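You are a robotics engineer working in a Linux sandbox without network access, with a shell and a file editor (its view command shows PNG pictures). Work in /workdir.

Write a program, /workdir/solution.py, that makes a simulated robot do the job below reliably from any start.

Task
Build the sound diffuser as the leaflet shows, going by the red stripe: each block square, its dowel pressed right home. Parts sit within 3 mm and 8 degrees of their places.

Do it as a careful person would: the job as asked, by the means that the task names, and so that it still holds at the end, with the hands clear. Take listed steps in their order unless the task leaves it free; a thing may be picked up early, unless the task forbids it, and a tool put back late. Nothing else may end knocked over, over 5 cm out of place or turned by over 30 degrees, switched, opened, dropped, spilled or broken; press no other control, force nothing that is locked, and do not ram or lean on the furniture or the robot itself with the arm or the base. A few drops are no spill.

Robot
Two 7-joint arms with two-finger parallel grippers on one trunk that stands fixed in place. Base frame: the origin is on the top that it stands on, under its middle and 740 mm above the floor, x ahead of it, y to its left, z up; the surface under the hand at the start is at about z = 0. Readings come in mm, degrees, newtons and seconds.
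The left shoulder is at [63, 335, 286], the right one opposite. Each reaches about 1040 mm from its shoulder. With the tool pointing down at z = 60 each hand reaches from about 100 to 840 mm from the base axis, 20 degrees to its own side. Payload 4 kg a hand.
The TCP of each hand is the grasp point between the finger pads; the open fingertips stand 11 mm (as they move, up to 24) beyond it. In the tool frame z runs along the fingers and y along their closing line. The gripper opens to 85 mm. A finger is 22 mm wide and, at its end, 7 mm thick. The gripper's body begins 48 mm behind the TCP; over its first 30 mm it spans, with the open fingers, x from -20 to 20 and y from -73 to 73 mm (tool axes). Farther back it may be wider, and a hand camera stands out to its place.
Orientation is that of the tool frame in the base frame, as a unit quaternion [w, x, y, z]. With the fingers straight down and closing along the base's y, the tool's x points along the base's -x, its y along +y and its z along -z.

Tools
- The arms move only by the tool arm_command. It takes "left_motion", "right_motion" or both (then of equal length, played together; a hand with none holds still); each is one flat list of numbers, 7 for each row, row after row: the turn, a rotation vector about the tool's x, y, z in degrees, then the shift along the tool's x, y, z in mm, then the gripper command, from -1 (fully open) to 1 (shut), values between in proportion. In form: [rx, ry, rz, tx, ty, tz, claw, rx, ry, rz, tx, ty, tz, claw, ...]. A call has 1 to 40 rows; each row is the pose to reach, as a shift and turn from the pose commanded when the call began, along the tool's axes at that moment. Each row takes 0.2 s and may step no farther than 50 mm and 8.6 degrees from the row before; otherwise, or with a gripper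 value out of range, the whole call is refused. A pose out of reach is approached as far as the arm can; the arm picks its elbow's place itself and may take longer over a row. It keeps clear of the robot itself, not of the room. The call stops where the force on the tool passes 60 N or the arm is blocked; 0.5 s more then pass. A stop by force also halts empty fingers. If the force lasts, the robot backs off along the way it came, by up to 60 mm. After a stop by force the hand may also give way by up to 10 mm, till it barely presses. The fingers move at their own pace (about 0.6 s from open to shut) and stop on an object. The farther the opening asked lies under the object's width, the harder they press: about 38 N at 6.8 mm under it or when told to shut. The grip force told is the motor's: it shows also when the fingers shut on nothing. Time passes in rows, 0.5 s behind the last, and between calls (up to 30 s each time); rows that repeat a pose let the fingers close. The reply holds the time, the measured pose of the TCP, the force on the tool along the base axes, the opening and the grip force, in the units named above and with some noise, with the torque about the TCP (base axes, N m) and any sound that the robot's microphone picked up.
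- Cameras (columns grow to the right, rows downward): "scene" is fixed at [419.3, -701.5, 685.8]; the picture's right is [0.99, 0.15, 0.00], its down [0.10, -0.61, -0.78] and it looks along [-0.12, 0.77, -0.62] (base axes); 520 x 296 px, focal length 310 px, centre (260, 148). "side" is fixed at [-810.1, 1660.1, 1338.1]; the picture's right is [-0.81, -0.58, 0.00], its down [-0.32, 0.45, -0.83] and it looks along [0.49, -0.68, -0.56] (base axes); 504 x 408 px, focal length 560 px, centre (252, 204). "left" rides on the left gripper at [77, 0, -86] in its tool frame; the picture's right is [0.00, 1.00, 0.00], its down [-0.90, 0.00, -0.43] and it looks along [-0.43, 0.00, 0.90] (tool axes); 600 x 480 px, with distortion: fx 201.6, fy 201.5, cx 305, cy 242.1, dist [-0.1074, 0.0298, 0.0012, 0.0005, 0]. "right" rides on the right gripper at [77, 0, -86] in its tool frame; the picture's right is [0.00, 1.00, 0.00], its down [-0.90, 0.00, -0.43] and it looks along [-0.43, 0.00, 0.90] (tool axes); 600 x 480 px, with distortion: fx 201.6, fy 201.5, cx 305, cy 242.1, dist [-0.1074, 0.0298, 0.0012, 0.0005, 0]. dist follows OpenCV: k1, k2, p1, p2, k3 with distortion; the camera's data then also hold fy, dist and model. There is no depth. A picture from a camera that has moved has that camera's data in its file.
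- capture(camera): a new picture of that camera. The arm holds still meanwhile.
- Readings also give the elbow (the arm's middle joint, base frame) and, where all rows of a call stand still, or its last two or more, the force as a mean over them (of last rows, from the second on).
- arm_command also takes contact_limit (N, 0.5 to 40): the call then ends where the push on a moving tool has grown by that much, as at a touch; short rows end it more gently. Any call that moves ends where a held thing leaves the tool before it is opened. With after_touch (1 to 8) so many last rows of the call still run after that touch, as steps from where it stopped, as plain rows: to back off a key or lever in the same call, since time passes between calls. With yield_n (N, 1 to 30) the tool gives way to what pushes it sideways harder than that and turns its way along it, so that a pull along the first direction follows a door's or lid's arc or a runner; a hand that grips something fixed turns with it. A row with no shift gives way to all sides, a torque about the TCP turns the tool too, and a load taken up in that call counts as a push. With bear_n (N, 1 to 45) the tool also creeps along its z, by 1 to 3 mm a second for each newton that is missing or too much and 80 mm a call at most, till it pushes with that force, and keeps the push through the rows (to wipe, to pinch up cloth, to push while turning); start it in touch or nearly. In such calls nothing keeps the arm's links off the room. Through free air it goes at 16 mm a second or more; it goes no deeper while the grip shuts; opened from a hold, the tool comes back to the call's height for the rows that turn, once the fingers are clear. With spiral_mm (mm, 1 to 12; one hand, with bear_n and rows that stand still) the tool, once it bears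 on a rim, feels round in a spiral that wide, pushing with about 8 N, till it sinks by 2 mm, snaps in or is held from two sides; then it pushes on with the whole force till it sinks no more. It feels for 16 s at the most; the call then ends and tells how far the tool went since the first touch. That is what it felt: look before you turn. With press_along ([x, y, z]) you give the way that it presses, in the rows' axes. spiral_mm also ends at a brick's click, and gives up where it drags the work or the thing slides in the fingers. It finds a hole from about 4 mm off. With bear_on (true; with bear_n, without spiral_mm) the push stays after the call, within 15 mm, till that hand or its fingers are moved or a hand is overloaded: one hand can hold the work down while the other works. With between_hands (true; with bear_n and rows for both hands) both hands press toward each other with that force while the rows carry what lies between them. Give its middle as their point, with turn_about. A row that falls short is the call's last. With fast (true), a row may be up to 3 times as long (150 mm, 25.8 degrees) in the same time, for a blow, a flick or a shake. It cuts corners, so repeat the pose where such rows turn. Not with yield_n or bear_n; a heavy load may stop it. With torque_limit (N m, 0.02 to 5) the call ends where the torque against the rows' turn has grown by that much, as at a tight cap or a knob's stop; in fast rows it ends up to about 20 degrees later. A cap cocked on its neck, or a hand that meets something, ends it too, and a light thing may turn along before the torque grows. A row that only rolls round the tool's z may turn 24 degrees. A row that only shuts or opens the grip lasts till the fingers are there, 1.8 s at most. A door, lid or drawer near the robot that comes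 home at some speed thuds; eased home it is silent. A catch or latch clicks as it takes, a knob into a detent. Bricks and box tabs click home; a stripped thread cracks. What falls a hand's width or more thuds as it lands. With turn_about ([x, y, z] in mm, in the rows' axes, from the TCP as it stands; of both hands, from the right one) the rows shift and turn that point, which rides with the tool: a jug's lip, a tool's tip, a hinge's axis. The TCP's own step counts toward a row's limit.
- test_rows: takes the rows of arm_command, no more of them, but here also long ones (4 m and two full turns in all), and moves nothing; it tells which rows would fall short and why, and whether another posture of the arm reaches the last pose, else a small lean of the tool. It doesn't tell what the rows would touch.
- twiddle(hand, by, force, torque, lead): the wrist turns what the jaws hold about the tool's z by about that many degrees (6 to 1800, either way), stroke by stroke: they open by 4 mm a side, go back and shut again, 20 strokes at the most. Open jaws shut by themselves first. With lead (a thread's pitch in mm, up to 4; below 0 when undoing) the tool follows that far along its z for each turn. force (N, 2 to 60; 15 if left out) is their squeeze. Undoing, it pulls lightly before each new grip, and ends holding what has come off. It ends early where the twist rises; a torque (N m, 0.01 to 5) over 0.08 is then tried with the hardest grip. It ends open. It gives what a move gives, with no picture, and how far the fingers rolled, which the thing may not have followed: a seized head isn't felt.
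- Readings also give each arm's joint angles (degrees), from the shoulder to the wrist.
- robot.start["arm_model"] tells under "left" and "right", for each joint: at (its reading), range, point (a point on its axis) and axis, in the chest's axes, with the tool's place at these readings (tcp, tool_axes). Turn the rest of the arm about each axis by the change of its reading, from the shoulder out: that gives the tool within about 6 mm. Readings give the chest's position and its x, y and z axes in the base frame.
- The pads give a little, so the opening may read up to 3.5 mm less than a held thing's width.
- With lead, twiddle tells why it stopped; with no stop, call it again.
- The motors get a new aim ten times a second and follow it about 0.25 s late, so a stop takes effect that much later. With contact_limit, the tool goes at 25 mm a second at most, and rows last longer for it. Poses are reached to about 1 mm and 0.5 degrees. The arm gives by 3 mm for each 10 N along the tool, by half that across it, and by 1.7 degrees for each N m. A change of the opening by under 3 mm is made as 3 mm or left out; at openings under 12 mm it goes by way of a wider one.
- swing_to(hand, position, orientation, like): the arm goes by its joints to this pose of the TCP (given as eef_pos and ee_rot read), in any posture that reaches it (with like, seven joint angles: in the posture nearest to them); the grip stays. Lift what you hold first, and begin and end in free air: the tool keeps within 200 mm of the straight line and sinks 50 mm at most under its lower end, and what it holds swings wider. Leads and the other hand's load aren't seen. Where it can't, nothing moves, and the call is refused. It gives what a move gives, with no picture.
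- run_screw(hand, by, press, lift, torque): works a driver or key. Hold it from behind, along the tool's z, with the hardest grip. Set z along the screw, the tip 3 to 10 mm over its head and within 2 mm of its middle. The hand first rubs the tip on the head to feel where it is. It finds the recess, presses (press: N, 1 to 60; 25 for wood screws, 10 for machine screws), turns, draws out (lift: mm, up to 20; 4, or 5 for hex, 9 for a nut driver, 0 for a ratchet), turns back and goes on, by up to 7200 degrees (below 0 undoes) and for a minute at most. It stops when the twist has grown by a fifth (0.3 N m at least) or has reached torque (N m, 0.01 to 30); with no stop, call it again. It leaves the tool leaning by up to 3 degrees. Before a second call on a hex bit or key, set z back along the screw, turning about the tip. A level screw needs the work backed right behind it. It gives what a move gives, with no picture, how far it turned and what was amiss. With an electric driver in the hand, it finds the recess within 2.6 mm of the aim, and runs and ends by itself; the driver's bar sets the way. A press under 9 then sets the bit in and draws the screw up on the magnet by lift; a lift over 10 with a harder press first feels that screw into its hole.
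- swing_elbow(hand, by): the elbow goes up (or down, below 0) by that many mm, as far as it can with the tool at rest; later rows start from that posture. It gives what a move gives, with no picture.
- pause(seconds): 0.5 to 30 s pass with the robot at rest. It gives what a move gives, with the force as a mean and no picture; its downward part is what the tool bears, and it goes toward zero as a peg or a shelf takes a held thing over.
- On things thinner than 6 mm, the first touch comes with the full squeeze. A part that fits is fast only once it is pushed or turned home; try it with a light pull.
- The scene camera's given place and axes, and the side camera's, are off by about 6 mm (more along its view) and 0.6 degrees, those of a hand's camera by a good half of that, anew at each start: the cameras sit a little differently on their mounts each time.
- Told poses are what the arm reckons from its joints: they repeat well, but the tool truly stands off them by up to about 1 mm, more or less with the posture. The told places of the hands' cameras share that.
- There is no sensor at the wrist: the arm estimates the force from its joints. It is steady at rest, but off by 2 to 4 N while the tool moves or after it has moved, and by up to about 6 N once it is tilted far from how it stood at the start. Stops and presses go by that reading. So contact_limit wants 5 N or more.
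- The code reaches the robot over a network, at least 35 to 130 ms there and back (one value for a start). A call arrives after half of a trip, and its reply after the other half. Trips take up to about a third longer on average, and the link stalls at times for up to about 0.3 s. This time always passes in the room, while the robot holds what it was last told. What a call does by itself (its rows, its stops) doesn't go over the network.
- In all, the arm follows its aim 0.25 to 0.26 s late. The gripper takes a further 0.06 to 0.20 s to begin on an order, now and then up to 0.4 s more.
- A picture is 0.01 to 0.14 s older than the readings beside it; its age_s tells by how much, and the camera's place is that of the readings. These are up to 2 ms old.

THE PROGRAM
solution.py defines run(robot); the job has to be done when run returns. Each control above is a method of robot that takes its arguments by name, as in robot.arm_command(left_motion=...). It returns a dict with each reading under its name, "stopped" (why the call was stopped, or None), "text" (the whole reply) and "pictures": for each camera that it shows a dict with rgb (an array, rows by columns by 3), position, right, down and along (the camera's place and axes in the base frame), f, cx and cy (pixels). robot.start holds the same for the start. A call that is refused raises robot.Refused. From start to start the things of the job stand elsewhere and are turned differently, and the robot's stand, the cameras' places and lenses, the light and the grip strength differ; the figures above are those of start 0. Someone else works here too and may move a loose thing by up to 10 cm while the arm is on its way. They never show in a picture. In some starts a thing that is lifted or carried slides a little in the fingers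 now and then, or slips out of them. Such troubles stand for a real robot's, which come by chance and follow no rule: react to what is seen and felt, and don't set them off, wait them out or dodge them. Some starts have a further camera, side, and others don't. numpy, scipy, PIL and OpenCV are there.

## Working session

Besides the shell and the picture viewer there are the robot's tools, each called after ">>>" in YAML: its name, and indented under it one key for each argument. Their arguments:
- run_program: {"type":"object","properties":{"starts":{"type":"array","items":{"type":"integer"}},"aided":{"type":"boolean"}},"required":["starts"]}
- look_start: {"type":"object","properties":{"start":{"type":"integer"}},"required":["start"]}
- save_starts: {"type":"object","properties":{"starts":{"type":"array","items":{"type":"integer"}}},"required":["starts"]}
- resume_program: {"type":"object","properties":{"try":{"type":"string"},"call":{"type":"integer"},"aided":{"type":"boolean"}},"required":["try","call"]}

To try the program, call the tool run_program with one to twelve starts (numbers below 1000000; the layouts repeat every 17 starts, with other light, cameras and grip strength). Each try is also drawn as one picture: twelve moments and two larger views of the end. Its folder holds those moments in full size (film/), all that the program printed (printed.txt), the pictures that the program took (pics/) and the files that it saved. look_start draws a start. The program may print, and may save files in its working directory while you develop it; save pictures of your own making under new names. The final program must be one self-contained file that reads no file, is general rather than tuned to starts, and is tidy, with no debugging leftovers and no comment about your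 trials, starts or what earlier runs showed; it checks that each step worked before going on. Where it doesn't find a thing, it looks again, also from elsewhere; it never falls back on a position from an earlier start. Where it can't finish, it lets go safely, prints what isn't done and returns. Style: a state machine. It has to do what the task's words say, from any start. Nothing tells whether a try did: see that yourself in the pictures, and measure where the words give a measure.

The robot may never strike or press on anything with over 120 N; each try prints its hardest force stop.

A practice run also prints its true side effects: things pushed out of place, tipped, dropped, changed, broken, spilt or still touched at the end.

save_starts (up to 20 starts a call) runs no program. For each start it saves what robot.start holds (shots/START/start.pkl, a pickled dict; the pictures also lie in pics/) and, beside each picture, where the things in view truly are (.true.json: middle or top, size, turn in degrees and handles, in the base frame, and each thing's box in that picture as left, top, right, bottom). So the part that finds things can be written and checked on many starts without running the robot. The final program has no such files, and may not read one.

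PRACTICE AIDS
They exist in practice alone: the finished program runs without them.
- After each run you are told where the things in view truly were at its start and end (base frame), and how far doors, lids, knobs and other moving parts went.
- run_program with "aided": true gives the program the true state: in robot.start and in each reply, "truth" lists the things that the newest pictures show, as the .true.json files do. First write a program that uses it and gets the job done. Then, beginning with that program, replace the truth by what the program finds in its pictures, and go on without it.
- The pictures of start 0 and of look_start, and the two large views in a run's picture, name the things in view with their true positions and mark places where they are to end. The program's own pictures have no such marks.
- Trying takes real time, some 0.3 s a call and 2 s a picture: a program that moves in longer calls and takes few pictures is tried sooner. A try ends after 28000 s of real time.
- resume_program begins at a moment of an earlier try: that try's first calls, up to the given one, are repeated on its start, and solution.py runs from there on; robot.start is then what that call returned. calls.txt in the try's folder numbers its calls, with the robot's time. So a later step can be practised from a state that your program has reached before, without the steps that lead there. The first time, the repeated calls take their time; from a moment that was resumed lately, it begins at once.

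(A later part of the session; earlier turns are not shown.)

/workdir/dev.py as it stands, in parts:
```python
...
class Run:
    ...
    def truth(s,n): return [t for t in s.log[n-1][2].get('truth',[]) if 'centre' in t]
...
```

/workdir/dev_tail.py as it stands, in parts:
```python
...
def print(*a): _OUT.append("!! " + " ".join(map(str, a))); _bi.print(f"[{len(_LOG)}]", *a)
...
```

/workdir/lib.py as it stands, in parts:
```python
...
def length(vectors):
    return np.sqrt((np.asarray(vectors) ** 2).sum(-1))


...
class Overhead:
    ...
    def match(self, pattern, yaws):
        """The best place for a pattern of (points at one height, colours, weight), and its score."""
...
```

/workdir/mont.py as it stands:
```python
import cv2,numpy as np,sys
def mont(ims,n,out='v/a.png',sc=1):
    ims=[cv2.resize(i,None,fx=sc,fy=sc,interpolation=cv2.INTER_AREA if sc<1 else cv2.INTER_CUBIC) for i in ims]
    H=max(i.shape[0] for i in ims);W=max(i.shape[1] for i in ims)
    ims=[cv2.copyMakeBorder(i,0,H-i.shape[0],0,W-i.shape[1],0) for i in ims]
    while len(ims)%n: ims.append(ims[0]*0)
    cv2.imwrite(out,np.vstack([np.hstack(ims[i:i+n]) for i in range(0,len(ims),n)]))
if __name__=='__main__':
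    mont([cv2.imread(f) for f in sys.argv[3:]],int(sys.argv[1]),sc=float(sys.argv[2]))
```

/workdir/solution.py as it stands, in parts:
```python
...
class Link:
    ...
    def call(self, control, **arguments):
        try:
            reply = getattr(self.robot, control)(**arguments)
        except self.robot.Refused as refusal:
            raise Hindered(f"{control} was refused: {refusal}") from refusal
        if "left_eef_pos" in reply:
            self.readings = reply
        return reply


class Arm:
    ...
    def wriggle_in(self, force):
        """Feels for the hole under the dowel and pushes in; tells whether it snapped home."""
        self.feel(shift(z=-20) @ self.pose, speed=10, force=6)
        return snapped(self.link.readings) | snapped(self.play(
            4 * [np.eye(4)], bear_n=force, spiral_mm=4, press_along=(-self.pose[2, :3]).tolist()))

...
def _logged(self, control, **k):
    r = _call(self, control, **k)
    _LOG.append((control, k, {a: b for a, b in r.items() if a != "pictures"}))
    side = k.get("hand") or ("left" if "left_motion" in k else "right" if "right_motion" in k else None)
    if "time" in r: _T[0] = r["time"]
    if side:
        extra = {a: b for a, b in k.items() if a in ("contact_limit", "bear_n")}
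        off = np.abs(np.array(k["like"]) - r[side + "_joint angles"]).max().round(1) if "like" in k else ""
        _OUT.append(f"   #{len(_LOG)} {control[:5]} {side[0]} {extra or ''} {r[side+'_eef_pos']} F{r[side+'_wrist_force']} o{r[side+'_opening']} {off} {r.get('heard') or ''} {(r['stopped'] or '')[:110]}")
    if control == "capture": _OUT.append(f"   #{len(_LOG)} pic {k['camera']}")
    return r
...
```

```bash
cd /workdir && sed -n '/#72 /,/#82 /p' runs/008_start3/trace.txt | cut -c1-170; python3 - <<'E'
from dev import *
R=Run('008_start3')
for n in (77,86,90,95,100,104,107,112,119,157,163,169,224,229):
    n=min(R.snap,key=lambda k:abs(k-n));print(n,[(t['centre'],t['yaw'],t['tilt']) for t in R.truth(n) if t['name']=='short block'])
E
python3 dev.py 008_start3 crop 77 112 123 157 163 169
```

```text
   #72 swing l  [483.8, -1.0, 237.8] F[0.0, -1.1, -0.5] o52.1 1.3  
   #73 swing l  [279.8, 520.2, 330.1] F[-0.4, 0.2, -0.7] o52.1 13.9  
   #74 swing r  [75.5, -510.0, 89.9] F[-1.0, -1.5, 2.3] o85.2 2.1  
   #75 arm_c r  [75.5, -510.0, 89.9] F[-0.9, -0.8, 2.3] o61.9   
   #77 pic right
      close short 0.82 0.82 [-2.8  0.1  2.5  0.7 -1.1  2.7]
== grip t=171 #77
   #78 arm_c r {'contact_limit': 8.0} [87.7, -462.1, 42.4] F[-2.6, -1.4, 2.5] o61.9    err[0.3 0.3 0.2] 0.39
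   #79 arm_c r  [87.6, -462.2, 42.4] F[-2.8, -1.5, 2.4] o0.0   
   #80 arm_c r  [87.6, -462.2, 42.3] F[-2.6, -1.4, 2.2] o62.4   
!! grip: the short block was not caught
== recover t=179 #80
   #81 arm_c r {'contact_limit': 15} [87.6, -462.3, 90.1] F[-1.4, -0.6, 0.5] o62.4    err[ 0.  -0.1 -0.2] 0.16
== survey t=182 #81
   #82 swing r  [279.9, -520.1, 330.2] F[0.5, -1.6, -0.7] o62.4 5.7  
77 [([139.0, 190.0, 20.0], -112.0, 90), ([90.0, -453.0, 22.0], -17.0, 0), ([330.0, -206.0, 29.0], -111.0, 0)]
86 [([139.0, 190.0, 20.0], -112.0, 90), ([-7.0, -499.0, 22.0], 16.0, 180), ([330.0, -206.0, 29.0], -111.0, 0)]
89 [([139.0, 190.0, 20.0], -112.0, 90), ([-7.0, -499.0, 22.0], 16.0, 180), ([330.0, -206.0, 29.0], -111.0, 0)]
95 [([139.0, 190.0, 20.0], -112.0, 90), ([-7.0, -499.0, 22.0], 16.0, 180), ([330.0, -206.0, 29.0], -111.0, 0)]
99 [([139.0, 190.0, 20.0], -112.0, 90), ([-7.0, -499.0, 22.0], 16.0, 180), ([330.0, -206.0, 29.0], -111.0, 0)]
105 [([139.0, 190.0, 20.0], -112.0, 90), ([-7.0, -499.0, 22.0], 16.0, 180), ([330.0, -206.0, 29.0], -111.0, 0)]
108 [([139.0, 190.0, 20.0], -112.0, 90), ([-7.0, -499.0, 22.0], 16.0, 180), ([330.0, -206.0, 29.0], -111.0, 0)]
112 [([139.0, 190.0, 20.0], -112.0, 90), ([-7.0, -499.0, 22.0], 16.0, 180), ([330.0, -206.0, 29.0], -111.0, 0)]
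119 []
157 [([259.0, 272.0, 20.0], -151.0, 90), ([44.0, -497.0, 22.0], 15.0, 180), ([330.0, -206.0, 29.0], -111.0, 0)]
162 [([259.0, 272.0, 56.0], -147.0, 90), ([44.0, -497.0, 22.0], 15.0, 180), ([330.0, -206.0, 29.0], -111.0, 0)]
170 [([329.0, -114.0, 95.0], -21.0, 11), ([44.0, -497.0, 22.0], 15.0, 180), ([330.0, -206.0, 29.0], -111.0, 0)]
224 [([290.0, 266.0, 20.0], 150.0, 90), ([44.0, -497.0, 22.0], 15.0, 180), ([330.0, -206.0, 29.0], -111.0, 0)]
229 [([290.0, 266.0, 56.0], -99.0, 90), ([44.0, -497.0, 22.0], 15.0, 180), ([330.0, -206.0, 29.0], -111.0, 0)]
```

View /workdir/v/a.png

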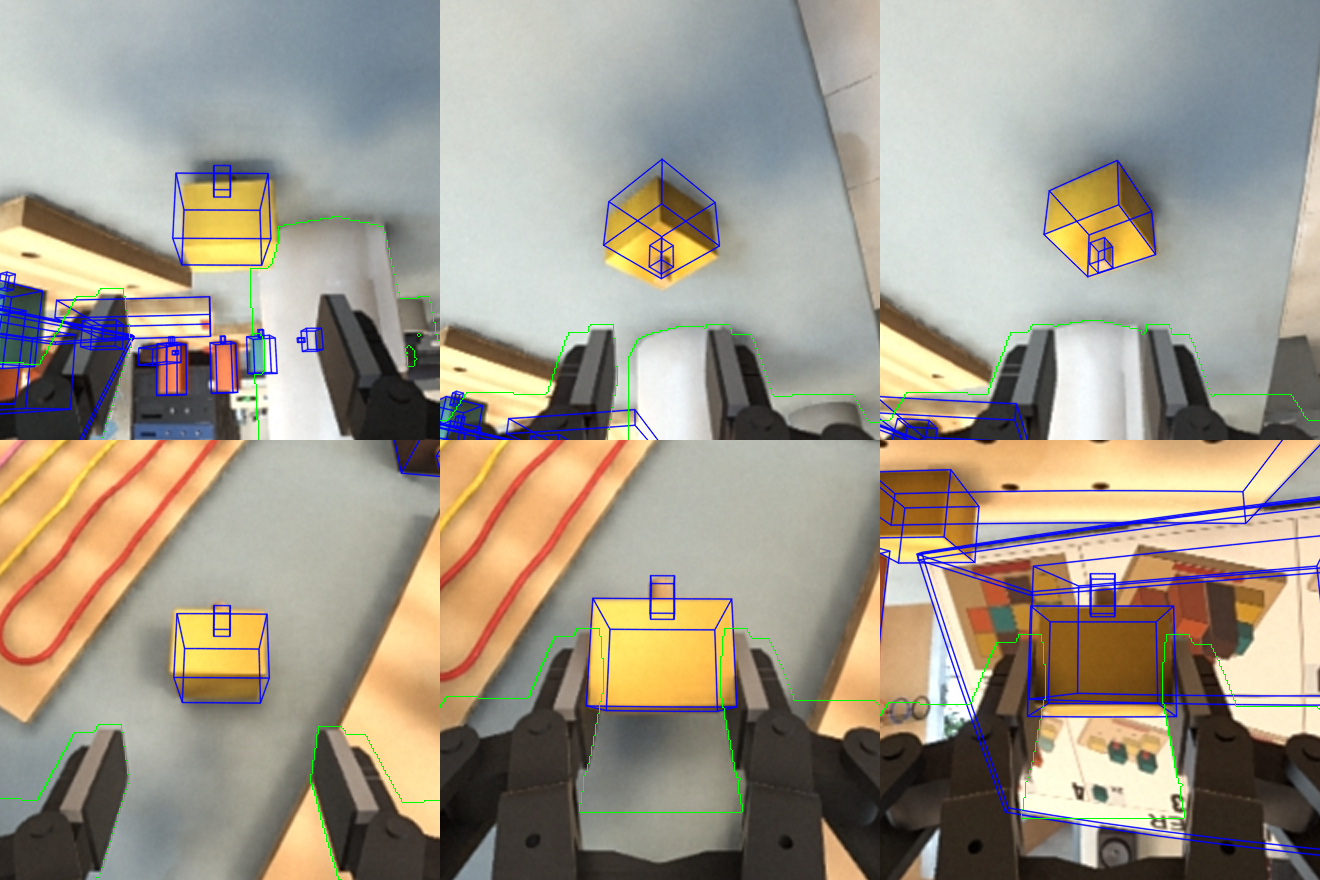

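```bash
cd /workdir && python3 - <<'E'
from dev import *
R=Run('008_start3')
for n in range(75,84):
    r=R.log[n-1][2];print(n,R.log[n-1][0],r.get('time'),r.get('heard'),[(t['centre'],t['yaw'],t['tilt']) for t in R.truth(n) if t['name']=='short block' and t['centre'][1]<-400])
print([ (i+1,l[2].get('heard')) for i,l in enumerate(R.log) if l[2].get('heard')])
E
ls runs/008_start3 runs/008_start3/film; sed -n '/-241.8/,/#112 /p' runs/008_start2/trace.txt | cut -c1-170; grep -n "" runs/008_start2/printed.txt | head
```

```text
75 arm_command 170.0 None [([90.0, -453.0, 22.0], -17.0, 0)]
76 pause 171.1 None [([90.0, -453.0, 22.0], -17.0, 0)]
77 capture None None [([90.0, -453.0, 22.0], -17.0, 0)]
78 arm_command 175.4 None [([-7.0, -499.0, 22.0], 16.0, 180)]
79 arm_command 177.6 None [([-7.0, -499.0, 22.0], 16.0, 180)]
80 arm_command 179.4 None [([-7.0, -499.0, 22.0], 16.0, 180)]
81 arm_command 182.2 None [([-7.0, -499.0, 22.0], 16.0, 180)]
82 swing_to 190.8 None [([-7.0, -499.0, 22.0], 16.0, 180)]
83 swing_to 194.7 None [([-7.0, -499.0, 22.0], 16.0, 180)]
[(67, 'snap')]
runs/008_start3:
calls.txt
film
film.png
log.pkl
pics
printed.txt
solution.py
trace.txt

runs/008_start3/film:
00_0s.png
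01_31s.png
02_68s.png
03_109s.png
04_156s.png
05_204s.png
06_313s.png
07_392s.png
08_552s.png
09_685s.png
10_895s.png
11_974s.png
      block short [ 207.3 -241.8   21.7] 0.87 6
      block short [ 109.8 -469.7   29.6] 0.80 6
      block short [105.2 191.8  28.9] 0.72 6
      block medium [203.   69.7  49.2] 0.77 6
      block medium [ 289.5 -379.8   50.7] 0.82 6
      block long [ 464.6 -303.6   45. ] 0.90 6
      block long [496.8 110.5  19. ] 0.88 6
      block long [288.8 119.9  64.8] 0.89 6
      block tall [ 374.  -429.3   80.8] 0.73 6
      block tall [371.6 316.   26.9] 0.85 6
== choose t=109 #47
JOB short [105.2 191.8  28.9] axis[ 0. -0.  1.] right cost 2.2 phi 0 cam 0.0 lean 0 open 62.0 -> (0, 0)
== approach t=109 #47
   #48 swing r  [105.3, 191.5, 112.3] F[1.7, -0.1, 0.2] o85.3 2.1  
   #49 arm_c r  [105.5, 191.3, 112.3] F[1.9, -0.1, 0.1] o62.3   
   #51 pic right
      close short 0.70 0.70 [ 0.1  0.1  1.1 -2.1  0.5  1.1]
== grip t=124 #51
   #52 arm_c r {'contact_limit': 8.0} [105.8, 191.0, 44.2] F[0.8, -0.1, 0.1] o61.9    err[ 0.2 -0.3  0.4] 0.42
   #53 arm_c r  [105.8, 191.3, 43.9] F[0.4, -0.7, -0.5] o40.0   
   #54 arm_c r {'contact_limit': 15} [105.5, 191.3, 80.2] F[0.4, 0.1, -1.7] o40.0    err[-0.3  0.   0.3] 0.00
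   #56 pic right
      grip [432. 387. 404. 376.] [ 2.1 -0.  -3.5 -0.1  0.5  0.4]
== carry t=134 #56
   #57 swing r  [216.3, 82.4, 221.0] F[0.2, 1.1, -0.9] o40.0 2.7  
   #58 swing r  [270.4, -48.4, 97.1] F[0.4, 0.3, 0.3] o40.0 0.8  
== align t=138 #58
   #60 pic right
      grip [454. 449. 407. 425.] [-0.1 -0.1  0.1  0.1  0.4  0.1]
      backing 0.85 [(8, 8), (36, 36)] [ 291.7 -122.7   20.2] -109.36
   #61 arm_c r {'contact_limit': 8.0} [270.8, -48.4, 74.4] F[0.2, -0.7, 2.0] o40.0    err[-0.2  0.   0.9] 0.29
   #63 pic right
      grip [455. 401. 449. 434.] [-0.  -0.  -0.   0.1  0.1  0. ]
      backing 0.83 [(6, 6), (34, 34)] [ 291.6 -122.5   20.1] -109.34
== insert t=142 #63
   #64 arm_c r {'contact_limit': 8.0} [271.1, -48.0, 69.6] F[0.0, -1.2, 1.5] o40.0    err[ 0.2  0.3 -0.7] 0.17
   #65 arm_c r {'contact_limit': 6} [271.8, -48.3, 62.8] F[0.3, -1.5, 1.0] o40.0   stopped in row 6 (right hand): the force on the tool changed by as much as was asked; t
   #66 arm_c r {'bear_n': 24.0} [271.9, -48.5, 50.7] F[-0.3, -1.3, 1.5] o40.0  snap stopped in row 4 (right hand): it sank and bears again, or is held from two sides; the
   #67 arm_c r  [272.2, -48.5, 50.6] F[0.7, -1.0, -0.3] o51.8   
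   #68 arm_c r {'contact_limit': 15} [273.0, -48.2, 98.7] F[0.6, 0.3, -0.6] o51.8    err[0.8 0.3 0.1] 0.23
== check t=154 #68
   #70 pic right
      backing 0.86 [(8, 8), (40, 40)] [ 291.  -122.7   20.1] -109.14
      seated 0.94 [-0.1  0.8 -1.4  0.   0.   0.2]
== choose t=155 #70
JOB short [ 109.8 -469.7   29.6] axis[0. 0. 1.] right cost 5.1 phi 30 cam -0.5 lean 30 open 62.0 -> (1, 1)
== approach t=155 #70
   #71 swing r  [325.6, -361.4, 222.2] F[1.3, 0.8, 0.2] o51.8 0.7  
   #72 swing r  [131.4, -503.3, 106.6] F[1.9, 0.2, 1.9] o51.8 1.5  
   #73 arm_c r  [131.6, -503.4, 106.4] F[1.5, 0.3, 1.6] o61.9   
   #75 pic right
      close short 0.77 0.78 [-0.5  1.1  0.2  2.1 -1.   2.7]
== grip t=167 #75
   #76 arm_c r {'contact_limit': 8.0} [111.7, -473.3, 46.3] F[1.4, 0.5, 2.4] o61.9    err[-0.5  0.5  0.4] 0.40
   #77 arm_c r  [111.8, -473.4, 46.7] F[1.5, 0.1, 2.0] o40.3   
   #78 arm_c r {'contact_limit': 15} [112.4, -473.7, 82.7] F[-0.5, 0.7, -1.0] o40.0    err[ 0.6 -0.3  0. ] 0.00
   #80 pic right
      grip [381. 372. 375. 384.] [ 1.4 -0.4 -1.  -0.4  3.   0.2]
== carry t=177 #80
   #81 swing r  [289.5, -368.2, 220.5] F[0.0, -0.3, 0.1] o40.0 0.3  
   #82 swing r  [304.4, -105.3, 117.5] F[0.6, -0.4, 1.5] o40.0 1.6  
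== align t=183 #82
   #84 pic right
      grip [389. 400. 400. 307.] [ 1.2  0.1 -0.5 -0.3 -1.9  0.1]
      backing 0.93 [(18, 18), (41, 41)] [ 290.4 -122.2   20.6] -109.16
   #85 arm_c r {'contact_limit': 8.0} [305.1, -106.1, 96.3] F[0.7, 0.1, 1.4] o40.0    err[-0.2  0.2  0.3] 0.52
   #87 pic right
      grip [414. 324. 381. 331.] [-0.8  0.1  0.4 -0.   1.   0. ]
      backing 0.94 [(14, 14), (36, 36)] [ 290.4 -122.3   20.7] -109.15
== insert t=187 #87
   #88 arm_c r {'contact_limit': 8.0} [303.9, -105.2, 71.7] F[0.9, -0.1, 0.7] o40.0    err[-0.3 -0.3  0.1] 0.28
   #89 arm_c r {'contact_limit': 6} [304.1, -104.7, 64.4] F[0.2, 1.2, 0.6] o40.0   stopped in row 6 (right hand): the force on the tool changed by as much as was asked; t
   #90 arm_c r {'bear_n': 24.0} [304.6, -104.5, 53.0] F[-0.2, 0.8, 2.9] o40.0  snap stopped in row 4 (right hand): it sank and bears again, or is held from two sides; the
   #91 arm_c r  [304.6, -104.5, 52.9] F[-0.2, 1.4, 2.2] o51.8   
   #92 arm_c r {'contact_limit': 15} [304.9, -104.3, 101.2] F[1.0, 0.8, -1.1] o51.8    err[0.3 0.2 0.3] 0.00
== check t=200 #92
   #94 pic right
      backing 0.90 [(12, 12), (47, 47)] [ 291.4 -123.    20.6] -109.31
      seated 0.91 [-0.2 -0.9 -0.5 -0.1  0.1  0.2]
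== choose t=201 #94
JOB short [ 207.3 -241.8   21.7] axis[ 0.  1. -0.] right cost 8.9 phi 45 cam -0.7 lean 46 open 62.0 -> (3, 2)
== approach t=201 #94
   #95 swing r  [224.2, -142.2, 125.7] F[0.8, -0.8, 0.7] o51.8 1.6  
   #96 swing r  [209.1, -176.9, 88.1] F[-0.3, -2.9, 1.0] o51.8 0.9  
   #97 arm_c r  [209.1, -176.9, 88.0] F[-0.2, -3.0, 0.9] o61.9   
   #99 pic right
      close short 0.97 0.97 [ 0.3 -2.  -0.3  0.1  0.5 -0. ]
== grip t=212 #99
   #100 arm_c r {'contact_limit': 8.0} [207.0, -226.9, 37.2] F[0.1, -2.0, 1.6] o61.9    err[-0.3  0.1  0.1] 0.39
   #101 arm_c r  [207.0, -226.7, 37.3] F[-0.1, -2.0, 1.8] o40.0   
   #102 arm_c r {'contact_limit': 15} [207.3, -226.8, 85.6] F[0.0, -3.5, -1.3] o40.0    err[ 0.3 -0.1  0.3] 0.18
   #104 pic right
      grip [310. 291. 324. 324.] [-3.6  0.5 -0.7 -0.2  6.7 -0.1]
== carry t=222 #104
   #105 swing r  [416.4, -205.6, 85.8] F[-0.4, -3.0, -0.1] o40.0 0.2  
== lay_down t=226 #105
   #107 pic right
      grip [308. 302. 302. 247.] [ 0.2  0.1  0.1 -0.  -0.   0. ]
   #108 arm_c r {'contact_limit': 8.0} [416.6, -206.2, 61.5] F[1.0, -1.6, 2.1] o40.0    err[-0.  -0.3  0.3] 0.14
   #109 arm_c r {'contact_limit': 8.0} [416.8, -206.2, 40.2] F[-0.3, -2.1, 1.9] o40.0   stopped in row 11 (right hand): the force on the tool changed by as much as was as
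   #110 arm_c r  [416.9, -206.3, 40.2] F[0.0, -2.1, 0.6] o51.8   
   #111 arm_c r {'contact_limit': 15} [417.0, -206.1, 87.7] F[0.6, -4.1, -1.1] o51.8    err[ 0.1  0.2 -0.5] 0.00
   #113 pic right
      close short 0.90 0.90 [ 5.6  1.   2.4 -0.4  1.5  4.8]
== choose t=238 #113
JOB short [ 415.  -218.1   18.5] axis[-0.  1. -0.] right cost 8.4 phi 45 cam -0.7 lean 47 open 50.0 -> (3, 2)
== approach t=238 #113
   #114 swing r  [420.4, -151.1, 83.3] F[0.6, -3.8, 1.2] o51.8 0.2  
   #115 arm_c r  [420.4, -151.5, 83.3] F[0.6, -3.6, 1.1] o51.8   
   #117 pic right
      close short 0.96 0.96 [-0.4 -1.4  0.2  0.1 -1.1 -4.9]
== grip t=242 #117
   #118 arm_c r  [420.4, -151.5, 83.2] F[0.6, -3.7, 1.1] o61.9   
   #119 arm_c r {'contact_limit': 8.0} [416.8, -202.9, 31.4] F[0.2, -2.6, 1.6] o61.9    err[ 0.4 -0.2  0.2] 0.17
   #120 arm_c r  [416.9, -202.7, 31.3] F[0.2, -2.5, 1.7] o40.0   
   #121 arm_c r {'contact_limit': 15} [416.4, -202.4, 67.5] F[1.6, -2.8, -1.1] o40.0    err[-0.5  0.3  0.2] 0.00
   #123 pic right
      grip [310. 305. 309. 300.] [ 0.1 -0.3  0.4 -0.   0.2  0. ]
== carry t=254 #123
   #124 swing r  [314.7, -183.9, 115.4] F[1.5, -3.3, -0.1] o40.0 0.7  
== align t=265 #124
   #126 pic right
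      grip [292. 331. 331. 266.] [ 5.2  0.  -0.5 -0.1 -4.2  0. ]
      backing 0.83 [(8, 8), (36, 36)] [ 291.  -122.6   20.5] -109.27
   #127 arm_c r {'contact_limit': 8.0} [315.6, -179.8, 72.2] F[0.7, -2.3, 0.8] o40.0    err[-0.1  0.2 -0.5] 0.45
   #129 pic right
      grip [332. 326. 302. 323.] [ 0.8 -0.1 -0.4  0.   0.7 -0. ]
      backing 0.70 [(4, 4), (31, 31)] [ 291.2 -122.2   20.6] -109.55
== insert t=270 #129
   #130 arm_c r {'contact_limit': 8.0} [315.7, -179.2, 70.2] F[0.3, -1.7, 1.3] o40.0    err[-0.3 -0.4  0.1] 0.17
   #131 arm_c r {'contact_limit': 6} [315.9, -180.2, 60.2] F[0.3, -0.8, 1.9] o40.0   stopped in row 8 (right hand): the force on the tool changed by as much as was asked;
   #132 arm_c r {'bear_n': 24.0} [316.6, -178.8, 51.9] F[0.5, -2.7, 2.8] o40.0  snap stopped in row 4 (right hand): it sank and bears again, or is held from two sides; th
   #133 arm_c r  [316.6, -178.8, 51.8] F[0.2, -2.0, 1.9] o51.8   
   #134 arm_c r {'contact_limit': 15} [316.3, -179.0, 99.7] F[1.1, -1.9, -0.7] o51.8    err[-0.3 -0.2 -0.1] 0.11
== check t=281 #134
   #136 pic right
      backing 0.68 [(4, 4), (35, 35)] [ 291.1 -122.2   20.3] -109.48
      seated 0.80 [ 0.6  0.3 -0.3 -0.  -0.3  0.1]
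== choose t=282 #136
JOB medium [203.   69.7  49.2] axis[ 0. -0.  1.] right cost 2.0 phi 0 cam 0.0 lean 0 open 62.0 -> (0, 1)
== approach t=282 #136
   #137 swing r  [202.8, 69.3, 148.2] F[1.0, -0.6, 0.1] o51.8 2.1  
   #138 arm_c r  [203.1, 69.0, 148.0] F[1.0, -0.7, 0.2] o61.9   
   #140 pic right
      close medium 0.84 0.85 [ 0.  -1.   1.2 -0.  -0.  -0.1]
== grip t=292 #140
   #141 arm_c r {'contact_limit': 8.0} [203.0, 68.5, 79.4] F[0.2, 0.3, 1.4] o61.9    err[-0.1  0.   0.1] 0.40
   #142 arm_c r  [203.1, 68.6, 79.8] F[0.1, 0.2, 0.9] o40.0   
   #143 arm_c r {'contact_limit': 15} [203.6, 69.1, 115.8] F[0.9, 0.4, -2.2] o40.0    err[0.5 0.5 0. ] 0.00
   #145 pic right
      grip [413. 411. 410. 299.] [ 0.8 -0.2 -1.6 -0.1 -0.9  0.2]
== carry t=302 #145
   #146 swing r  [267.9, 7.8, 192.1] F[-0.5, 0.8, -1.8] o40.0 1.4  
   #147 swing r  [312.7, -62.7, 145.8] F[0.5, 1.1, -0.5] o40.0 1.4  
== align t=305 #147
   #149 pic right
      grip [423. 414. 414. 412.] [-0.   0.   0.  -0.1 -0.3  0. ]
      backing 0.95 [(0, 0), (37, 37)] [ 291.3 -123.5   20.1] -109.29
   #150 arm_c r {'contact_limit': 8.0} [313.0, -63.6, 123.3] F[0.6, 0.0, 1.5] o40.0    err[-0.6 -0.4  0.2] 0.50
   #152 pic right
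      grip [420. 414. 414. 414.] [-0.  -0.   0.   0.   0.1 -0.1]
      backing 0.95 [(0, 0), (38, 38)] [ 291.6 -123.4   20.2] -109.29
== insert t=309 #152
   #153 arm_c r {'contact_limit': 8.0} [312.8, -63.6, 98.8] F[0.2, -0.2, 1.2] o40.0    err[ 0.1  0.1 -0.4] 0.38
   #154 arm_c r {'contact_limit': 6} [312.5, -64.2, 88.2] F[0.3, -0.6, 1.0] o40.0   stopped in row 8 (right hand): the force on the tool changed by as much as was asked; 
   #155 arm_c r {'bear_n': 24.0} [312.8, -63.9, 79.5] F[-0.3, -0.4, 1.3] o40.0  snap stopped in row 4 (right hand): it sank and bears again, or is held from two sides; th
   #156 arm_c r  [312.8, -64.0, 79.4] F[-0.1, 0.2, 0.7] o51.8   
   #157 arm_c r {'contact_limit': 15} [312.9, -63.9, 127.9] F[-0.3, -0.5, -2.0] o51.8    err[0.1 0.1 0.5] 0.00
== check t=322 #157
   #159 pic right
      backing 0.96 [(2, 2), (42, 42)] [ 291.3 -123.7   20.2] -109.25
      seated 0.93 [ 0.7 -0.2 -1.  -0.1 -0.1  0. ]
== choose t=323 #159
JOB medium [ 289.5 -379.8   50.7] axis[-0.  0.  1.] left cost 3.4 phi 15 cam 0.3 lean 15 open 62.0 -> (2, 1)
== approach t=323 #159
   #160 swing r  [280.2, -520.1, 329.8] F[2.5, 0.2, -0.5] o51.8 3.1  
   #161 swing l  [568.1, 177.6, 342.7] F[1.1, 0.3, 0.6] o85.3 2.0  
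   #162 swing l  [288.1, -358.3, 148.8] F[0.5, 1.5, -0.7] o85.3 1.0  
   #163 arm_c l  [288.3, -358.3, 149.2] F[-0.2, 1.1, -0.3] o62.3   
   #165 pic left
      close medium 0.92 0.92 [-0.1  0.1 -0.3  0.3 -0.   0. ]
== grip t=342 #165
   #166 arm_c l {'contact_limit': 8.0} [289.6, -377.3, 80.6] F[-0.1, 0.3, -0.2] o62.3    err[ 0.2 -0.3 -0.6] 0.33
   #167 arm_c l  [289.7, -377.2, 80.7] F[-0.5, 0.4, -0.2] o40.0   
   #168 arm_c l {'contact_limit': 15} [289.2, -377.2, 129.7] F[-0.5, 0.5, -1.7] o40.0    err[-0.5  0.   1. ] 0.00
   #170 pic left
      grip [408. 276. 402. 402.] [ 1.1 -0.  -2.3  0.2 -0.  -0.2]
== carry t=352 #170
   #171 swing l  [285.0, -141.9, 177.9] F[0.7, -0.2, -0.8] o40.0 1.2  
== align t=356 #171
   #173 pic left
      grip [425. 338. 360. 326.] [-0.  -0.1  0.1  0.  -0.2 -0.3]
      backing 0.93 [(2, 2), (39, 39)] [ 291.5 -121.7   19.9] -109.43
   #174 arm_c l {'contact_limit': 8.0} [283.5, -141.2, 124.2] F[0.0, 0.8, -0.1] o40.0    err[-0.1 -0.7 -0.3] 0.45
   #176 pic left
      grip [415. 307. 339. 340.] [-0.   0.   0.   0.1 -0.2 -0.1]
      backing 0.91 [(2, 2), (41, 41)] [ 291.8 -121.8   20.1] -109.46
== insert t=362 #176
   #177 arm_c l {'contact_limit': 8.0} [285.3, -139.6, 100.3] F[-0.4, 0.4, -0.1] o40.0    err[ 0.1  0.2 -0.4] 0.32
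   #178 arm_c l {'contact_limit': 6} [285.9, -139.5, 92.0] F[0.8, 0.7, 0.2] o40.0   stopped in row 8 (left hand): the force on the tool changed by as much as was asked; t
   #179 arm_c l {'bear_n': 24.0} [286.5, -139.0, 80.6] F[-0.2, 1.0, 0.4] o40.0  snap stopped in row 4 (left hand): it sank and bears again, or is held from two sides; the
   #180 arm_c l  [286.5, -139.0, 80.6] F[-0.1, -0.5, -0.2] o51.8   
   #181 arm_c l {'contact_limit': 15} [287.0, -139.2, 128.5] F[0.3, -0.6, -0.6] o51.8    err[ 0.5 -0.2 -0.1] 0.11
== check t=375 #181
   #183 pic left
      backing 0.93 [(6, 6), (49, 49)] [ 291.7 -121.4   20. ] -109.59
      seated 0.95 [-0.3  0.2 -0.8  0.1 -0.1  0.3]
== choose t=376 #183
JOB long [288.8 119.9  64.8] axis[ 0. -0.  1.] left cost 1.6 phi 0 cam 0.0 lean 1 open 62.0 -> (3, 1)
== approach t=376 #183
   #184 swing l  [289.6, 117.8, 178.7] F[1.0, 0.6, 0.8] o51.8 0.7  
   #185 arm_c l  [290.4, 119.0, 178.5] F[0.6, 0.0, 0.8] o61.9   
   #187 pic left
      close long 0.89 0.88 [ 1.8 -0.1 -2.5 -0.3  0.7  1.2]
== grip t=387 #187
   #188 arm_c l {'contact_limit': 8.0} [289.0, 122.6, 106.3] F[1.7, 1.4, 0.1] o61.9    err[-0.1  0.6  0.1] 0.22
   #189 arm_c l  [289.0, 122.7, 106.2] F[2.3, 1.5, 0.5] o40.0   
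   #190 arm_c l {'contact_limit': 15} [288.4, 122.3, 142.7] F[-0.3, 1.3, -2.0] o40.0    err[-0.6 -0.4  0.5] 0.11
   #192 pic left
      grip [432. 428. 431. 428.] [-0.2 -0.5  1.  -0.7  0.  -0.1]
== carry t=398 #192
   #193 swing l  [314.8, -31.8, 233.4] F[-0.1, 1.3, -1.8] o40.0 2.6  
   #194 swing l  [270.1, -180.5, 202.9] F[1.5, 0.1, -0.7] o40.0 2.2  
== align t=402 #194
   #196 pic left
      grip [428. 424. 420. 420.] [-0.2 -0.   0.2 -0.1 -0.5 -0.3]
      backing 0.83 [(0, 2), (37, 37)] [ 291.  -121.6   20. ] -109.53
   #197 arm_c l {'contact_limit': 8.0} [270.6, -180.7, 179.2] F[2.0, -0.7, -0.6] o40.0    err[ 0.5 -0.  -0.5] 0.36
   #199 pic left
      grip [421. 418. 412. 414.] [-0.  -0.  -0.1 -0.1  0.1 -0.1]
      backing 0.89 [(0, 0), (35, 35)] [ 291.2 -121.2   19.9] -109.55
== insert t=407 #199
   #200 arm_c l {'contact_limit': 8.0} [270.5, -179.6, 125.7] F[0.6, 0.3, -1.6] o40.0    err[-0.1 -0.2  0. ] 0.21
   #201 arm_c l {'contact_limit': 6} [271.4, -179.3, 117.7] F[2.4, -0.5, 0.0] o40.0   stopped in row 7 (left hand): the force on the tool changed by as much as was asked;
   #202 arm_c l {'bear_n': 24.0} [272.3, -179.7, 106.4] F[1.4, 0.9, 0.1] o40.0  snap stopped in row 4 (left hand): it sank and bears again, or is held from two sides; the
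   #203 arm_c l  [272.2, -179.7, 106.3] F[0.6, 0.6, -1.3] o51.8   
   #204 arm_c l {'contact_limit': 15} [273.0, -180.4, 154.0] F[0.6, -0.2, -1.3] o51.8    err[ 0.8 -0.7 -0.3] 0.16
== check t=421 #204
   #206 pic left
      backing 0.87 [(4, 4), (53, 55)] [ 291.4 -121.4   19.9] -109.68
      seated 0.92 [-0.4  0.7 -1.  -0.3  0.2 -0.4]
== choose t=422 #206
JOB long [496.8 110.5  19. ] axis[ 1.   0.2 -0. ] left cost 7.5 phi 60 cam 0.9 lean 31 open 62.0 -> (1, 2)
== approach t=422 #206
   #207 swing l  [454.7, 12.6, 373.5] F[1.0, 0.7, 0.2] o51.8 0.4  
   #208 swing l  [552.3, 210.8, 191.8] F[-0.1, 0.9, 0.0] o51.8 0.4  
   #209 swing l  [572.2, 127.6, 92.6] F[0.6, 0.5, 1.5] o51.8 0.6  
   #210 arm_c l  [572.2, 127.7, 93.2] F[0.4, 0.6, 1.4] o61.9   
   #212 pic left
      close long 0.96 0.96 [-0.5  0.5 -1.1 -0.3 -0.1 -0.2]
== grip t=433 #212
   #213 arm_c l {'contact_limit': 8.0} [536.6, 118.8, 34.1] F[-0.1, -0.4, 0.7] o61.9    err[-0.2 -0.3  0.3] 0.39
   #214 arm_c l  [536.8, 118.8, 34.4] F[-0.1, -0.4, 0.8] o40.0   
   #215 arm_c l {'contact_limit': 15} [537.0, 118.8, 70.3] F[0.2, 1.3, 0.4] o40.0    err[ 0.2  0.  -0.1] 0.11
   #217 pic left
      grip [360. 354. 355. 207.] [ 0.4 -0.2 -0.2 -0.2  0.   0.2]
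== carry t=442 #217
   #218 swing l  [610.6, 277.1, 233.9] F[0.2, -0.5, -0.6] o40.0 2.8  
   #219 swing l  [360.5, -53.2, 261.7] F[1.2, 1.0, -0.9] o40.0 0.8  
   #220 swing l  [342.6, -101.7, 232.1] F[0.3, 2.2, -0.4] o40.0 1.4  
== align t=454 #220
   #222 pic left
      grip [365. 359. 360. 245.] [-0.1 -0.  -0.3  0.1  0.   0. ]
      backing 0.88 [(0, 0), (15, 15)] [ 291.8 -121.7   20.1] -109.38
   #223 arm_c l {'contact_limit': 8.0} [343.8, -103.1, 178.9] F[-1.1, 0.3, -1.0] o40.0    err[-0.3 -0.9 -0.5] 0.22
   #225 pic left
      grip [387. 381. 381. 267.] [ 0.   0.   0.1  0.   0.  -0.1]
      backing 0.87 [(0, 0), (21, 21)] [ 291.7 -121.7   20. ] -109.45
== insert t=460 #225
   #226 arm_c l {'contact_limit': 8.0} [343.0, -101.4, 125.5] F[0.2, 0.3, 0.3] o40.0    err[-0.1  0.6  0.2] 0.34
   #227 arm_c l {'contact_limit': 6} [343.7, -101.8, 111.6] F[0.4, -0.5, -2.1] o40.0   stopped in row 9 (left hand): the force on the tool changed by as much as was asked
   #228 arm_c l {'bear_n': 24.0} [343.7, -101.5, 106.4] F[0.0, 1.4, 6.1] o40.0   
!! Traceback (most recent call last):
  File "solution.py", line 2141, in run
    try: Builder(robot).build()
         ~~~~~~~~~~~~~~~~~~~~^^
  File "solution.py", line 1761, in build
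    state = getattr(self, state.name.lower())()
  File "solution.py", line 2125, in g
    s = f(self)
  File "solution.py", line 1909, in insert
    self.release(WIDTH)
    ~~~~~~~~~~~~^^^^^^^
  File "solution.py", line 2011, in release
    self.arm.ease_off()
    ~~~~~~~~~~~~~~~~~^^
  File "solution.py", line 1400, in ease_off
    self.glide(shift(z=GIVE * excess) @ self.pose, 25)
    ~~~~~~~~~~^^^^^^^^^^^^^^^^^^^^^^^^^^^^^^^^^^^^^^^^
  File "solution.py", line 2107, in _g
    r = _glide(self, *a, **k); goal = a[-1]
TypeError: Arm.glide() missing 1 required keyword-only argument: 'speed'

1:[228] Traceback (most recent call last):
2:  File "solution.py", line 2141, in run
3:    try: Builder(robot).build()
4:         ~~~~~~~~~~~~~~~~~~~~^^
5:  File "solution.py", line 1761, in build
6:    state = getattr(self, state.name.lower())()
7:  File "solution.py", line 2125, in g
8:    s = f(self)
9:  File "solution.py", line 1909, in insert
10:    self.release(WIDTH)
```

```bash
cd /workdir && cat > tr.sh <<'E'
#!/bin/bash
# tr.sh RUN FROM TO [grep]
awk -v a=$2 -v b=$3 '{if (match($0,/^   #[0-9]+/)) n=substr($0,5,RLENGTH-4)+0; if (n>=a && n<=b) print}' runs/*$1/trace.txt | grep -E "${4:-.}" | sed -E "s/stopped in row [0-9]+ \([a-z]+ hand\): //; s/the force on the tool changed by as much as was asked.* err.*/touch/; s/; the commanded.*//; s/arm_c //; s/\{'contact_limit': ([0-9]+)[.0]*\}/<\1/; s/ +/ /g; s/it sank and bears again, or is held from two sides/sank/" | cut -c1-150
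E
chmod +x tr.sh; ./tr.sh 008_start3 270 328 "#27[3-7]|proud|<35|seated|backing"; python3 - <<'E'
from dev import *
R=Run('008_start3')
for n in (273,274,275,276,277,284,291,298,305,312,319,326):
    r=R.log[n-1][2];print(n,r.get('time'),r['left_ft_torque'],[(t['centre'],t['yaw'],t['tilt'],t['foot_top_z']) for t in R.truth(n) if t['name'] in('short block','diffuser backing') and length(np.subtract(t['centre'][:2],(300,-90)))<60])
E
python3 dev.py 008_start3 crop 279 288 330
```

```text
 backing 0.80 [(2, 2), (11, 11)] [ 315.1 -132.1 19.9] -110.81
 #273 l <8 [290.0, -78.7, 75.2] F[1.1, -0.2, 0.0] o40.1 err[-0.1 -0.6 -0.7] 0.33
 #274 l <6 [289.8, -78.6, 67.0] F[0.2, 0.9, -0.2] o40.1 touch
 #275 l {'bear_n': 24.0} [289.2, -79.4, 55.3] F[-0.6, 1.6, -0.2] o40.1 sank
 #276 l [288.3, -79.8, 56.4] F[1.0, 1.1, -1.1] o52.1 
 #277 l <15 [288.9, -80.0, 91.9] F[0.5, 0.8, -2.4] o52.1 err[ 0.6 -0.2 -0.5] 0.11
== check t=619 #277
 backing 0.88 [(0, 0), (15, 15)] [ 315.2 -132.2 19.9] -110.59
 proud 3.51
 backing 0.97 [(14, 14), (46, 46)] [ 314.9 -132.6 20. ] -110.65
 proud 3.41
 backing 0.97 [(12, 12), (46, 46)] [ 314.8 -132.6 20.1] -110.66
 proud 2.81
 backing 0.96 [(10, 10), (45, 45)] [ 314.9 -132.6 19.9] -110.66
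 proud 2.51
 backing 0.97 [(12, 12), (46, 46)] [ 314.7 -132.8 19.9] -110.66
 proud 1.91
 backing 0.97 [(12, 12), (46, 46)] [ 314.8 -132.5 20. ] -110.70
 proud 1.71
 backing 0.97 [(10, 10), (46, 46)] [ 314.8 -132.7 19.8] -110.68
 proud 1.11
273 609.8 [-0.07, 0.07, 0.2] [([314.0, -132.0, 10.0], -111.0, 0, [0.0, 20.0]), ([297.0, -59.0, 48.0], -21.0, 1, [27.0, 70.0])]
274 611.8 [-0.02, -0.06, 0.11] [([314.0, -132.0, 10.0], -111.0, 0, [0.0, 20.0]), ([297.0, -59.0, 40.0], -21.0, 1, [18.0, 62.0])]
275 615.4 [-0.08, 0.01, 0.18] [([314.0, -132.0, 10.0], -111.0, 0, [0.0, 20.0]), ([296.0, -59.0, 33.0], -20.0, 3, [10.0, 55.0])]
276 616.8 [0.02, 0.0, 0.24] [([313.0, -132.0, 10.0], -111.0, 0, [0.0, 20.0]), ([296.0, -59.0, 33.0], -20.0, 2, [10.0, 55.0])]
277 619.2 [0.29, -0.03, -0.11] [([313.0, -132.0, 10.0], -111.0, 0, [0.0, 20.0]), ([296.0, -59.0, 33.0], -20.0, 2, [10.0, 55.0])]
284 632.3 [-0.15, 0.2, -0.08] [([313.0, -132.0, 10.0], -111.0, 0, [0.0, 20.0]), ([297.0, -59.0, 32.0], -20.0, 2, [10.0, 55.0])]
291 645.5 [-0.1, -0.08, 0.03] [([313.0, -132.0, 10.0], -111.0, 0, [0.0, 20.0]), ([297.0, -59.0, 32.0], -20.0, 2, [10.0, 55.0])]
298 658.6 [-0.06, -0.08, 0.01] [([313.0, -132.0, 10.0], -111.0, 0, [0.0, 20.0]), ([297.0, -59.0, 32.0], -20.0, 2, [9.0, 54.0])]
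305 671.5 [-0.29, 0.14, 0.09] [([313.0, -132.0, 10.0], -111.0, 0, [0.0, 20.0]), ([297.0, -59.0, 31.0], -20.0, 2, [9.0, 54.0])]
312 684.5 [-0.18, 0.03, 0.08] [([313.0, -132.0, 10.0], -111.0, 0, [0.0, 20.0]), ([297.0, -59.0, 31.0], -20.0, 2, [9.0, 54.0])]
319 697.9 [-0.22, 0.12, 0.04] [([313.0, -132.0, 10.0], -111.0, 0, [0.0, 20.0]), ([297.0, -59.0, 31.0], -20.0, 2, [8.0, 53.0])]
326 711.2 [0.03, -0.05, -0.02] [([314.0, -132.0, 10.0], -111.0, 0, [0.0, 20.0]), ([297.0, -59.0, 30.0], -20.0, 2, [8.0, 53.0])]
```

View /workdir/v/a.png

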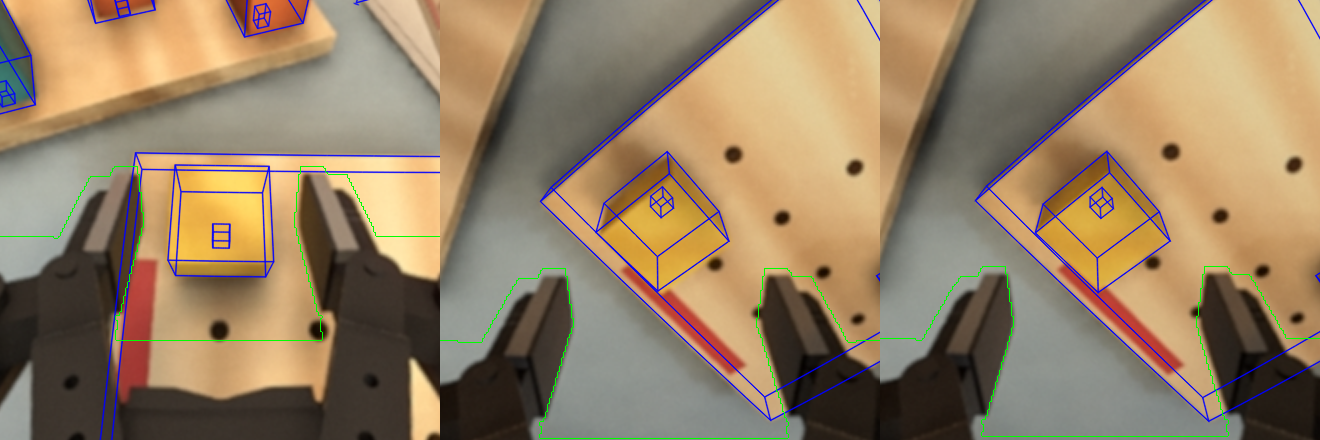

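```bash
cd /workdir && sed -n '283,286p' runs/008_start3/calls.txt | cut -c1-200; cat > probe_base.py <<'E'
import numpy as np
from scipy.spatial.transform import Rotation as Ro
class P:
    def __init__(s,robot,side,near,claw=1): s.r=robot;s.s=side;s.x=robot.start;s.near=near;s.claw=claw;s.show('start')
    def R(s): return Ro.from_quat(np.roll(s.x[s.s+'_ee_rot'],-1)).as_matrix()
    def show(s,t):
        x=s.x;print(t,x['time'],x[s.s+'_eef_pos'],x[s.s+'_wrist_force'],x.get('heard') or '',(x['stopped'] or '')[30:50],[(t['centre'],t['tilt']) for t in x.get('truth',[]) if 'centre' in t and t['name'].endswith('block') and np.linalg.norm(np.subtract(t['centre'][:2],s.near))<15])
    def go(s,t,rows,**k):
        R=s.R();m=[]
        for r in rows:
            r=list(r)+[0]*(6-len(r));m+=[*(R.T@r[3:]),*(R.T@r[:3]),s.claw]
        if 'bear_n' in k: k['press_along']=(-R[2]).tolist()
        s.x=s.r.arm_command(**{s.s+'_motion':[float(v) for v in m]},**k);s.show(t)
E
cat probe_base.py - > solution.py <<'E'
def run(robot):
    if robot.start['left_opening']<5:
        p=P(robot,'left',(297,-59))
        for f in (20,30,40,45): p.go(f'bear{f}',[(0,0,0)]*10,bear_n=f)
    else:
        p=P(robot,'right',(311,-112))
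        for f in (4,8,11,14,17,20,23,26): p.go(f'bear{f}',[(0,0,0)]*8,bear_n=f)
E
```

```text
283 628.6 s arm_command
284 632.3 s arm_command
285 634.7 s arm_command
286 636.3 s arm_command
```

>>> resume_program:
  try: "008_start16"
  call: 180
  aided: true

```text
start 16: the program ran to its end; ended at 392 s after 8 calls; force stops 0; side effects: tile block is still touched; picture: runs/009_start16/film.png
truly, at the start (base frame, mm): diffuser backing middle [253.0, -91.0, 10.0], turned -15.0 degrees; long block middle [290.0, 120.0, 59.0], turned -90.0 degrees; tall block middle [396.0, 305.0, 29.0], turned -100.0 degrees; short block middle [111.0, 206.0, 22.0], turned -134.0 degrees; medium block middle [205.0, 70.0, 44.0], turned -90.0 degrees; short block middle [126.0, -505.0, 22.0], turned -163.0 degrees; medium block middle [290.0, -380.0, 44.0], turned -90.0 degrees; long block middle [375.0, 70.0, 59.0], turned -90.0 degrees; short block middle [199.0, -263.0, 20.0], turned 169.0 degrees; tall block middle [406.0, -558.0, 20.0], turned -177.0 degrees; long block middle [421.0, -213.0, 20.0], turned -17.0 degrees; diffuser leaflet middle [570.0, -99.0, 133.0], turned -93.0 degrees; block stand middle [290.0, -380.0, 10.0], turned -90.0 degrees; block rack middle [290.0, 120.0, 10.0], turned -90.0 degrees
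truly, at the end (base frame, mm): diffuser backing middle [251.0, -95.0, 10.0], turned -16.0 degrees; long block middle [311.0, -112.0, 59.0], turned -105.0 degrees; tall block middle [396.0, 305.0, 29.0], turned -100.0 degrees; short block middle [323.0, -72.0, 29.0], turned 165.0 degrees; medium block middle [271.0, -101.0, 44.0], turned -106.0 degrees; short block middle [178.0, -118.0, 29.0], turned -106.0 degrees; medium block middle [190.0, -77.0, 44.0], turned -106.0 degrees; long block middle [375.0, 70.0, 59.0], turned -90.0 degrees; short block middle [230.0, -89.0, 29.0], turned -16.0 degrees; tall block middle [406.0, -558.0, 20.0], turned -177.0 degrees; long block middle [421.0, -213.0, 20.0], turned -17.0 degrees; diffuser leaflet middle [570.0, -99.0, 133.0], turned -93.0 degrees; block rack middle [290.0, 120.0, 10.0], turned -90.0 degrees; block stand middle [290.0, -380.0, 10.0], turned -90.0 degrees; pink synthesizer lead middle [296.0, 481.0, 10.0]; yellow synthesizer lead middle [297.0, 423.0, 10.0]
start 374.2 [310.9, -111.5, 114.8] [-0.8, -1.7, -3.1]   the force on the to [([311.0, -113.0, 66.0], 0)]
bear4 376.4 [311.1, -111.3, 113.8] [-0.2, -1.8, 3.8]   [([311.0, -112.0, 65.0], 0)]
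bear8 378.6 [311.1, -111.2, 113.4] [0.0, -2.2, 6.4]   [([311.0, -112.0, 64.0], 0)]
bear11 380.8 [311.4, -111.2, 113.2] [-0.9, -3.1, 10.3]   [([311.0, -112.0, 64.0], 0)]
bear14 382.9 [311.5, -111.4, 112.3] [-2.0, -1.7, 13.3]   [([311.0, -112.0, 63.0], 0)]
bear17 385.1 [311.6, -111.0, 109.2] [-2.4, -2.3, 12.3]   [([311.0, -112.0, 60.0], 1)]
bear20 387.3 [311.3, -111.1, 108.0] [-1.7, -4.2, 18.4] snap  [([311.0, -112.0, 59.0], 0)]
bear23 389.5 [311.3, -111.1, 108.0] [-2.3, -4.6, 21.0]   [([311.0, -112.0, 59.0], 1)]
bear26 391.6 [311.4, -111.0, 107.9] [-3.0, -5.4, 25.6]   [([311.0, -112.0, 59.0], 1)]
```

>>> resume_program:
  try: "008_start3"
  call: 284
  aided: true

```text
start 3: the program ran to its end; ended at 643 s after 4 calls; force stops 0; side effects: tile block is still touched; picture: runs/010_start3/film.png
truly, at the start (base frame, mm): diffuser backing middle [314.0, -132.0, 10.0], turned -111.0 degrees; long block middle [290.0, 120.0, 59.0], turned -90.0 degrees; tall block middle [492.0, 246.0, 20.0], turned 119.0 degrees; short block middle [139.0, 190.0, 20.0], turned -112.0 degrees; medium block middle [205.0, 70.0, 44.0], turned -90.0 degrees; short block middle [90.0, -453.0, 22.0], turned -17.0 degrees; medium block middle [299.0, -384.0, 44.0], turned -83.0 degrees; long block middle [375.0, 70.0, 59.0], turned -90.0 degrees; short block middle [209.0, -344.0, 29.0], turned -83.0 degrees; tall block middle [389.0, -424.0, 74.0], turned -83.0 degrees; long block middle [378.0, -324.0, 59.0], turned -83.0 degrees; diffuser leaflet middle [557.0, -134.0, 133.0], turned -89.0 degrees; block stand middle [299.0, -384.0, 10.0], turned -83.0 degrees; block rack middle [290.0, 120.0, 10.0], turned -90.0 degrees
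truly, at the end (base frame, mm): diffuser backing middle [313.0, -132.0, 10.0], turned -111.0 degrees; long block middle [290.0, 120.0, 59.0], turned -90.0 degrees; tall block middle [492.0, 246.0, 20.0], turned 119.0 degrees; short block middle [297.0, -59.0, 28.0], turned -20.0 degrees; medium block middle [205.0, 70.0, 44.0], turned -90.0 degrees; short block middle [44.0, -497.0, 22.0], turned 15.0 degrees; medium block middle [299.0, -384.0, 44.0], turned -83.0 degrees; long block middle [375.0, 70.0, 59.0], turned -90.0 degrees; short block middle [330.0, -206.0, 29.0], turned -111.0 degrees; tall block middle [389.0, -424.0, 74.0], turned -83.0 degrees; long block middle [378.0, -324.0, 59.0], turned -83.0 degrees; block rack middle [290.0, 120.0, 10.0], turned -90.0 degrees; diffuser leaflet middle [557.0, -134.0, 133.0], turned -89.0 degrees; block stand middle [299.0, -384.0, 10.0], turned -83.0 degrees; red synthesizer lead middle [296.0, 368.0, 10.0]; red mini jack plug middle [418.0, 370.0, 13.0], turned -82.0 degrees
start 632.3 [299.4, -60.2, 77.9] [0.5, 1.1, 0.3]   the force on the to [([297.0, -59.0, 32.0], 2)]
bear20 634.9 [299.9, -61.0, 77.6] [0.6, 5.4, 19.9]   [([297.0, -59.0, 32.0], 3)]
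bear30 637.4 [299.1, -59.2, 73.8] [-2.2, 9.1, 29.7] snap  [([297.0, -58.0, 28.0], 0)]
bear40 640.0 [299.2, -59.3, 73.8] [-3.9, 11.9, 40.0]   [([297.0, -58.0, 28.0], 1)]
bear45 642.6 [299.2, -59.4, 73.7] [-4.4, 12.9, 44.0]   [([297.0, -59.0, 28.0], 1)]
```

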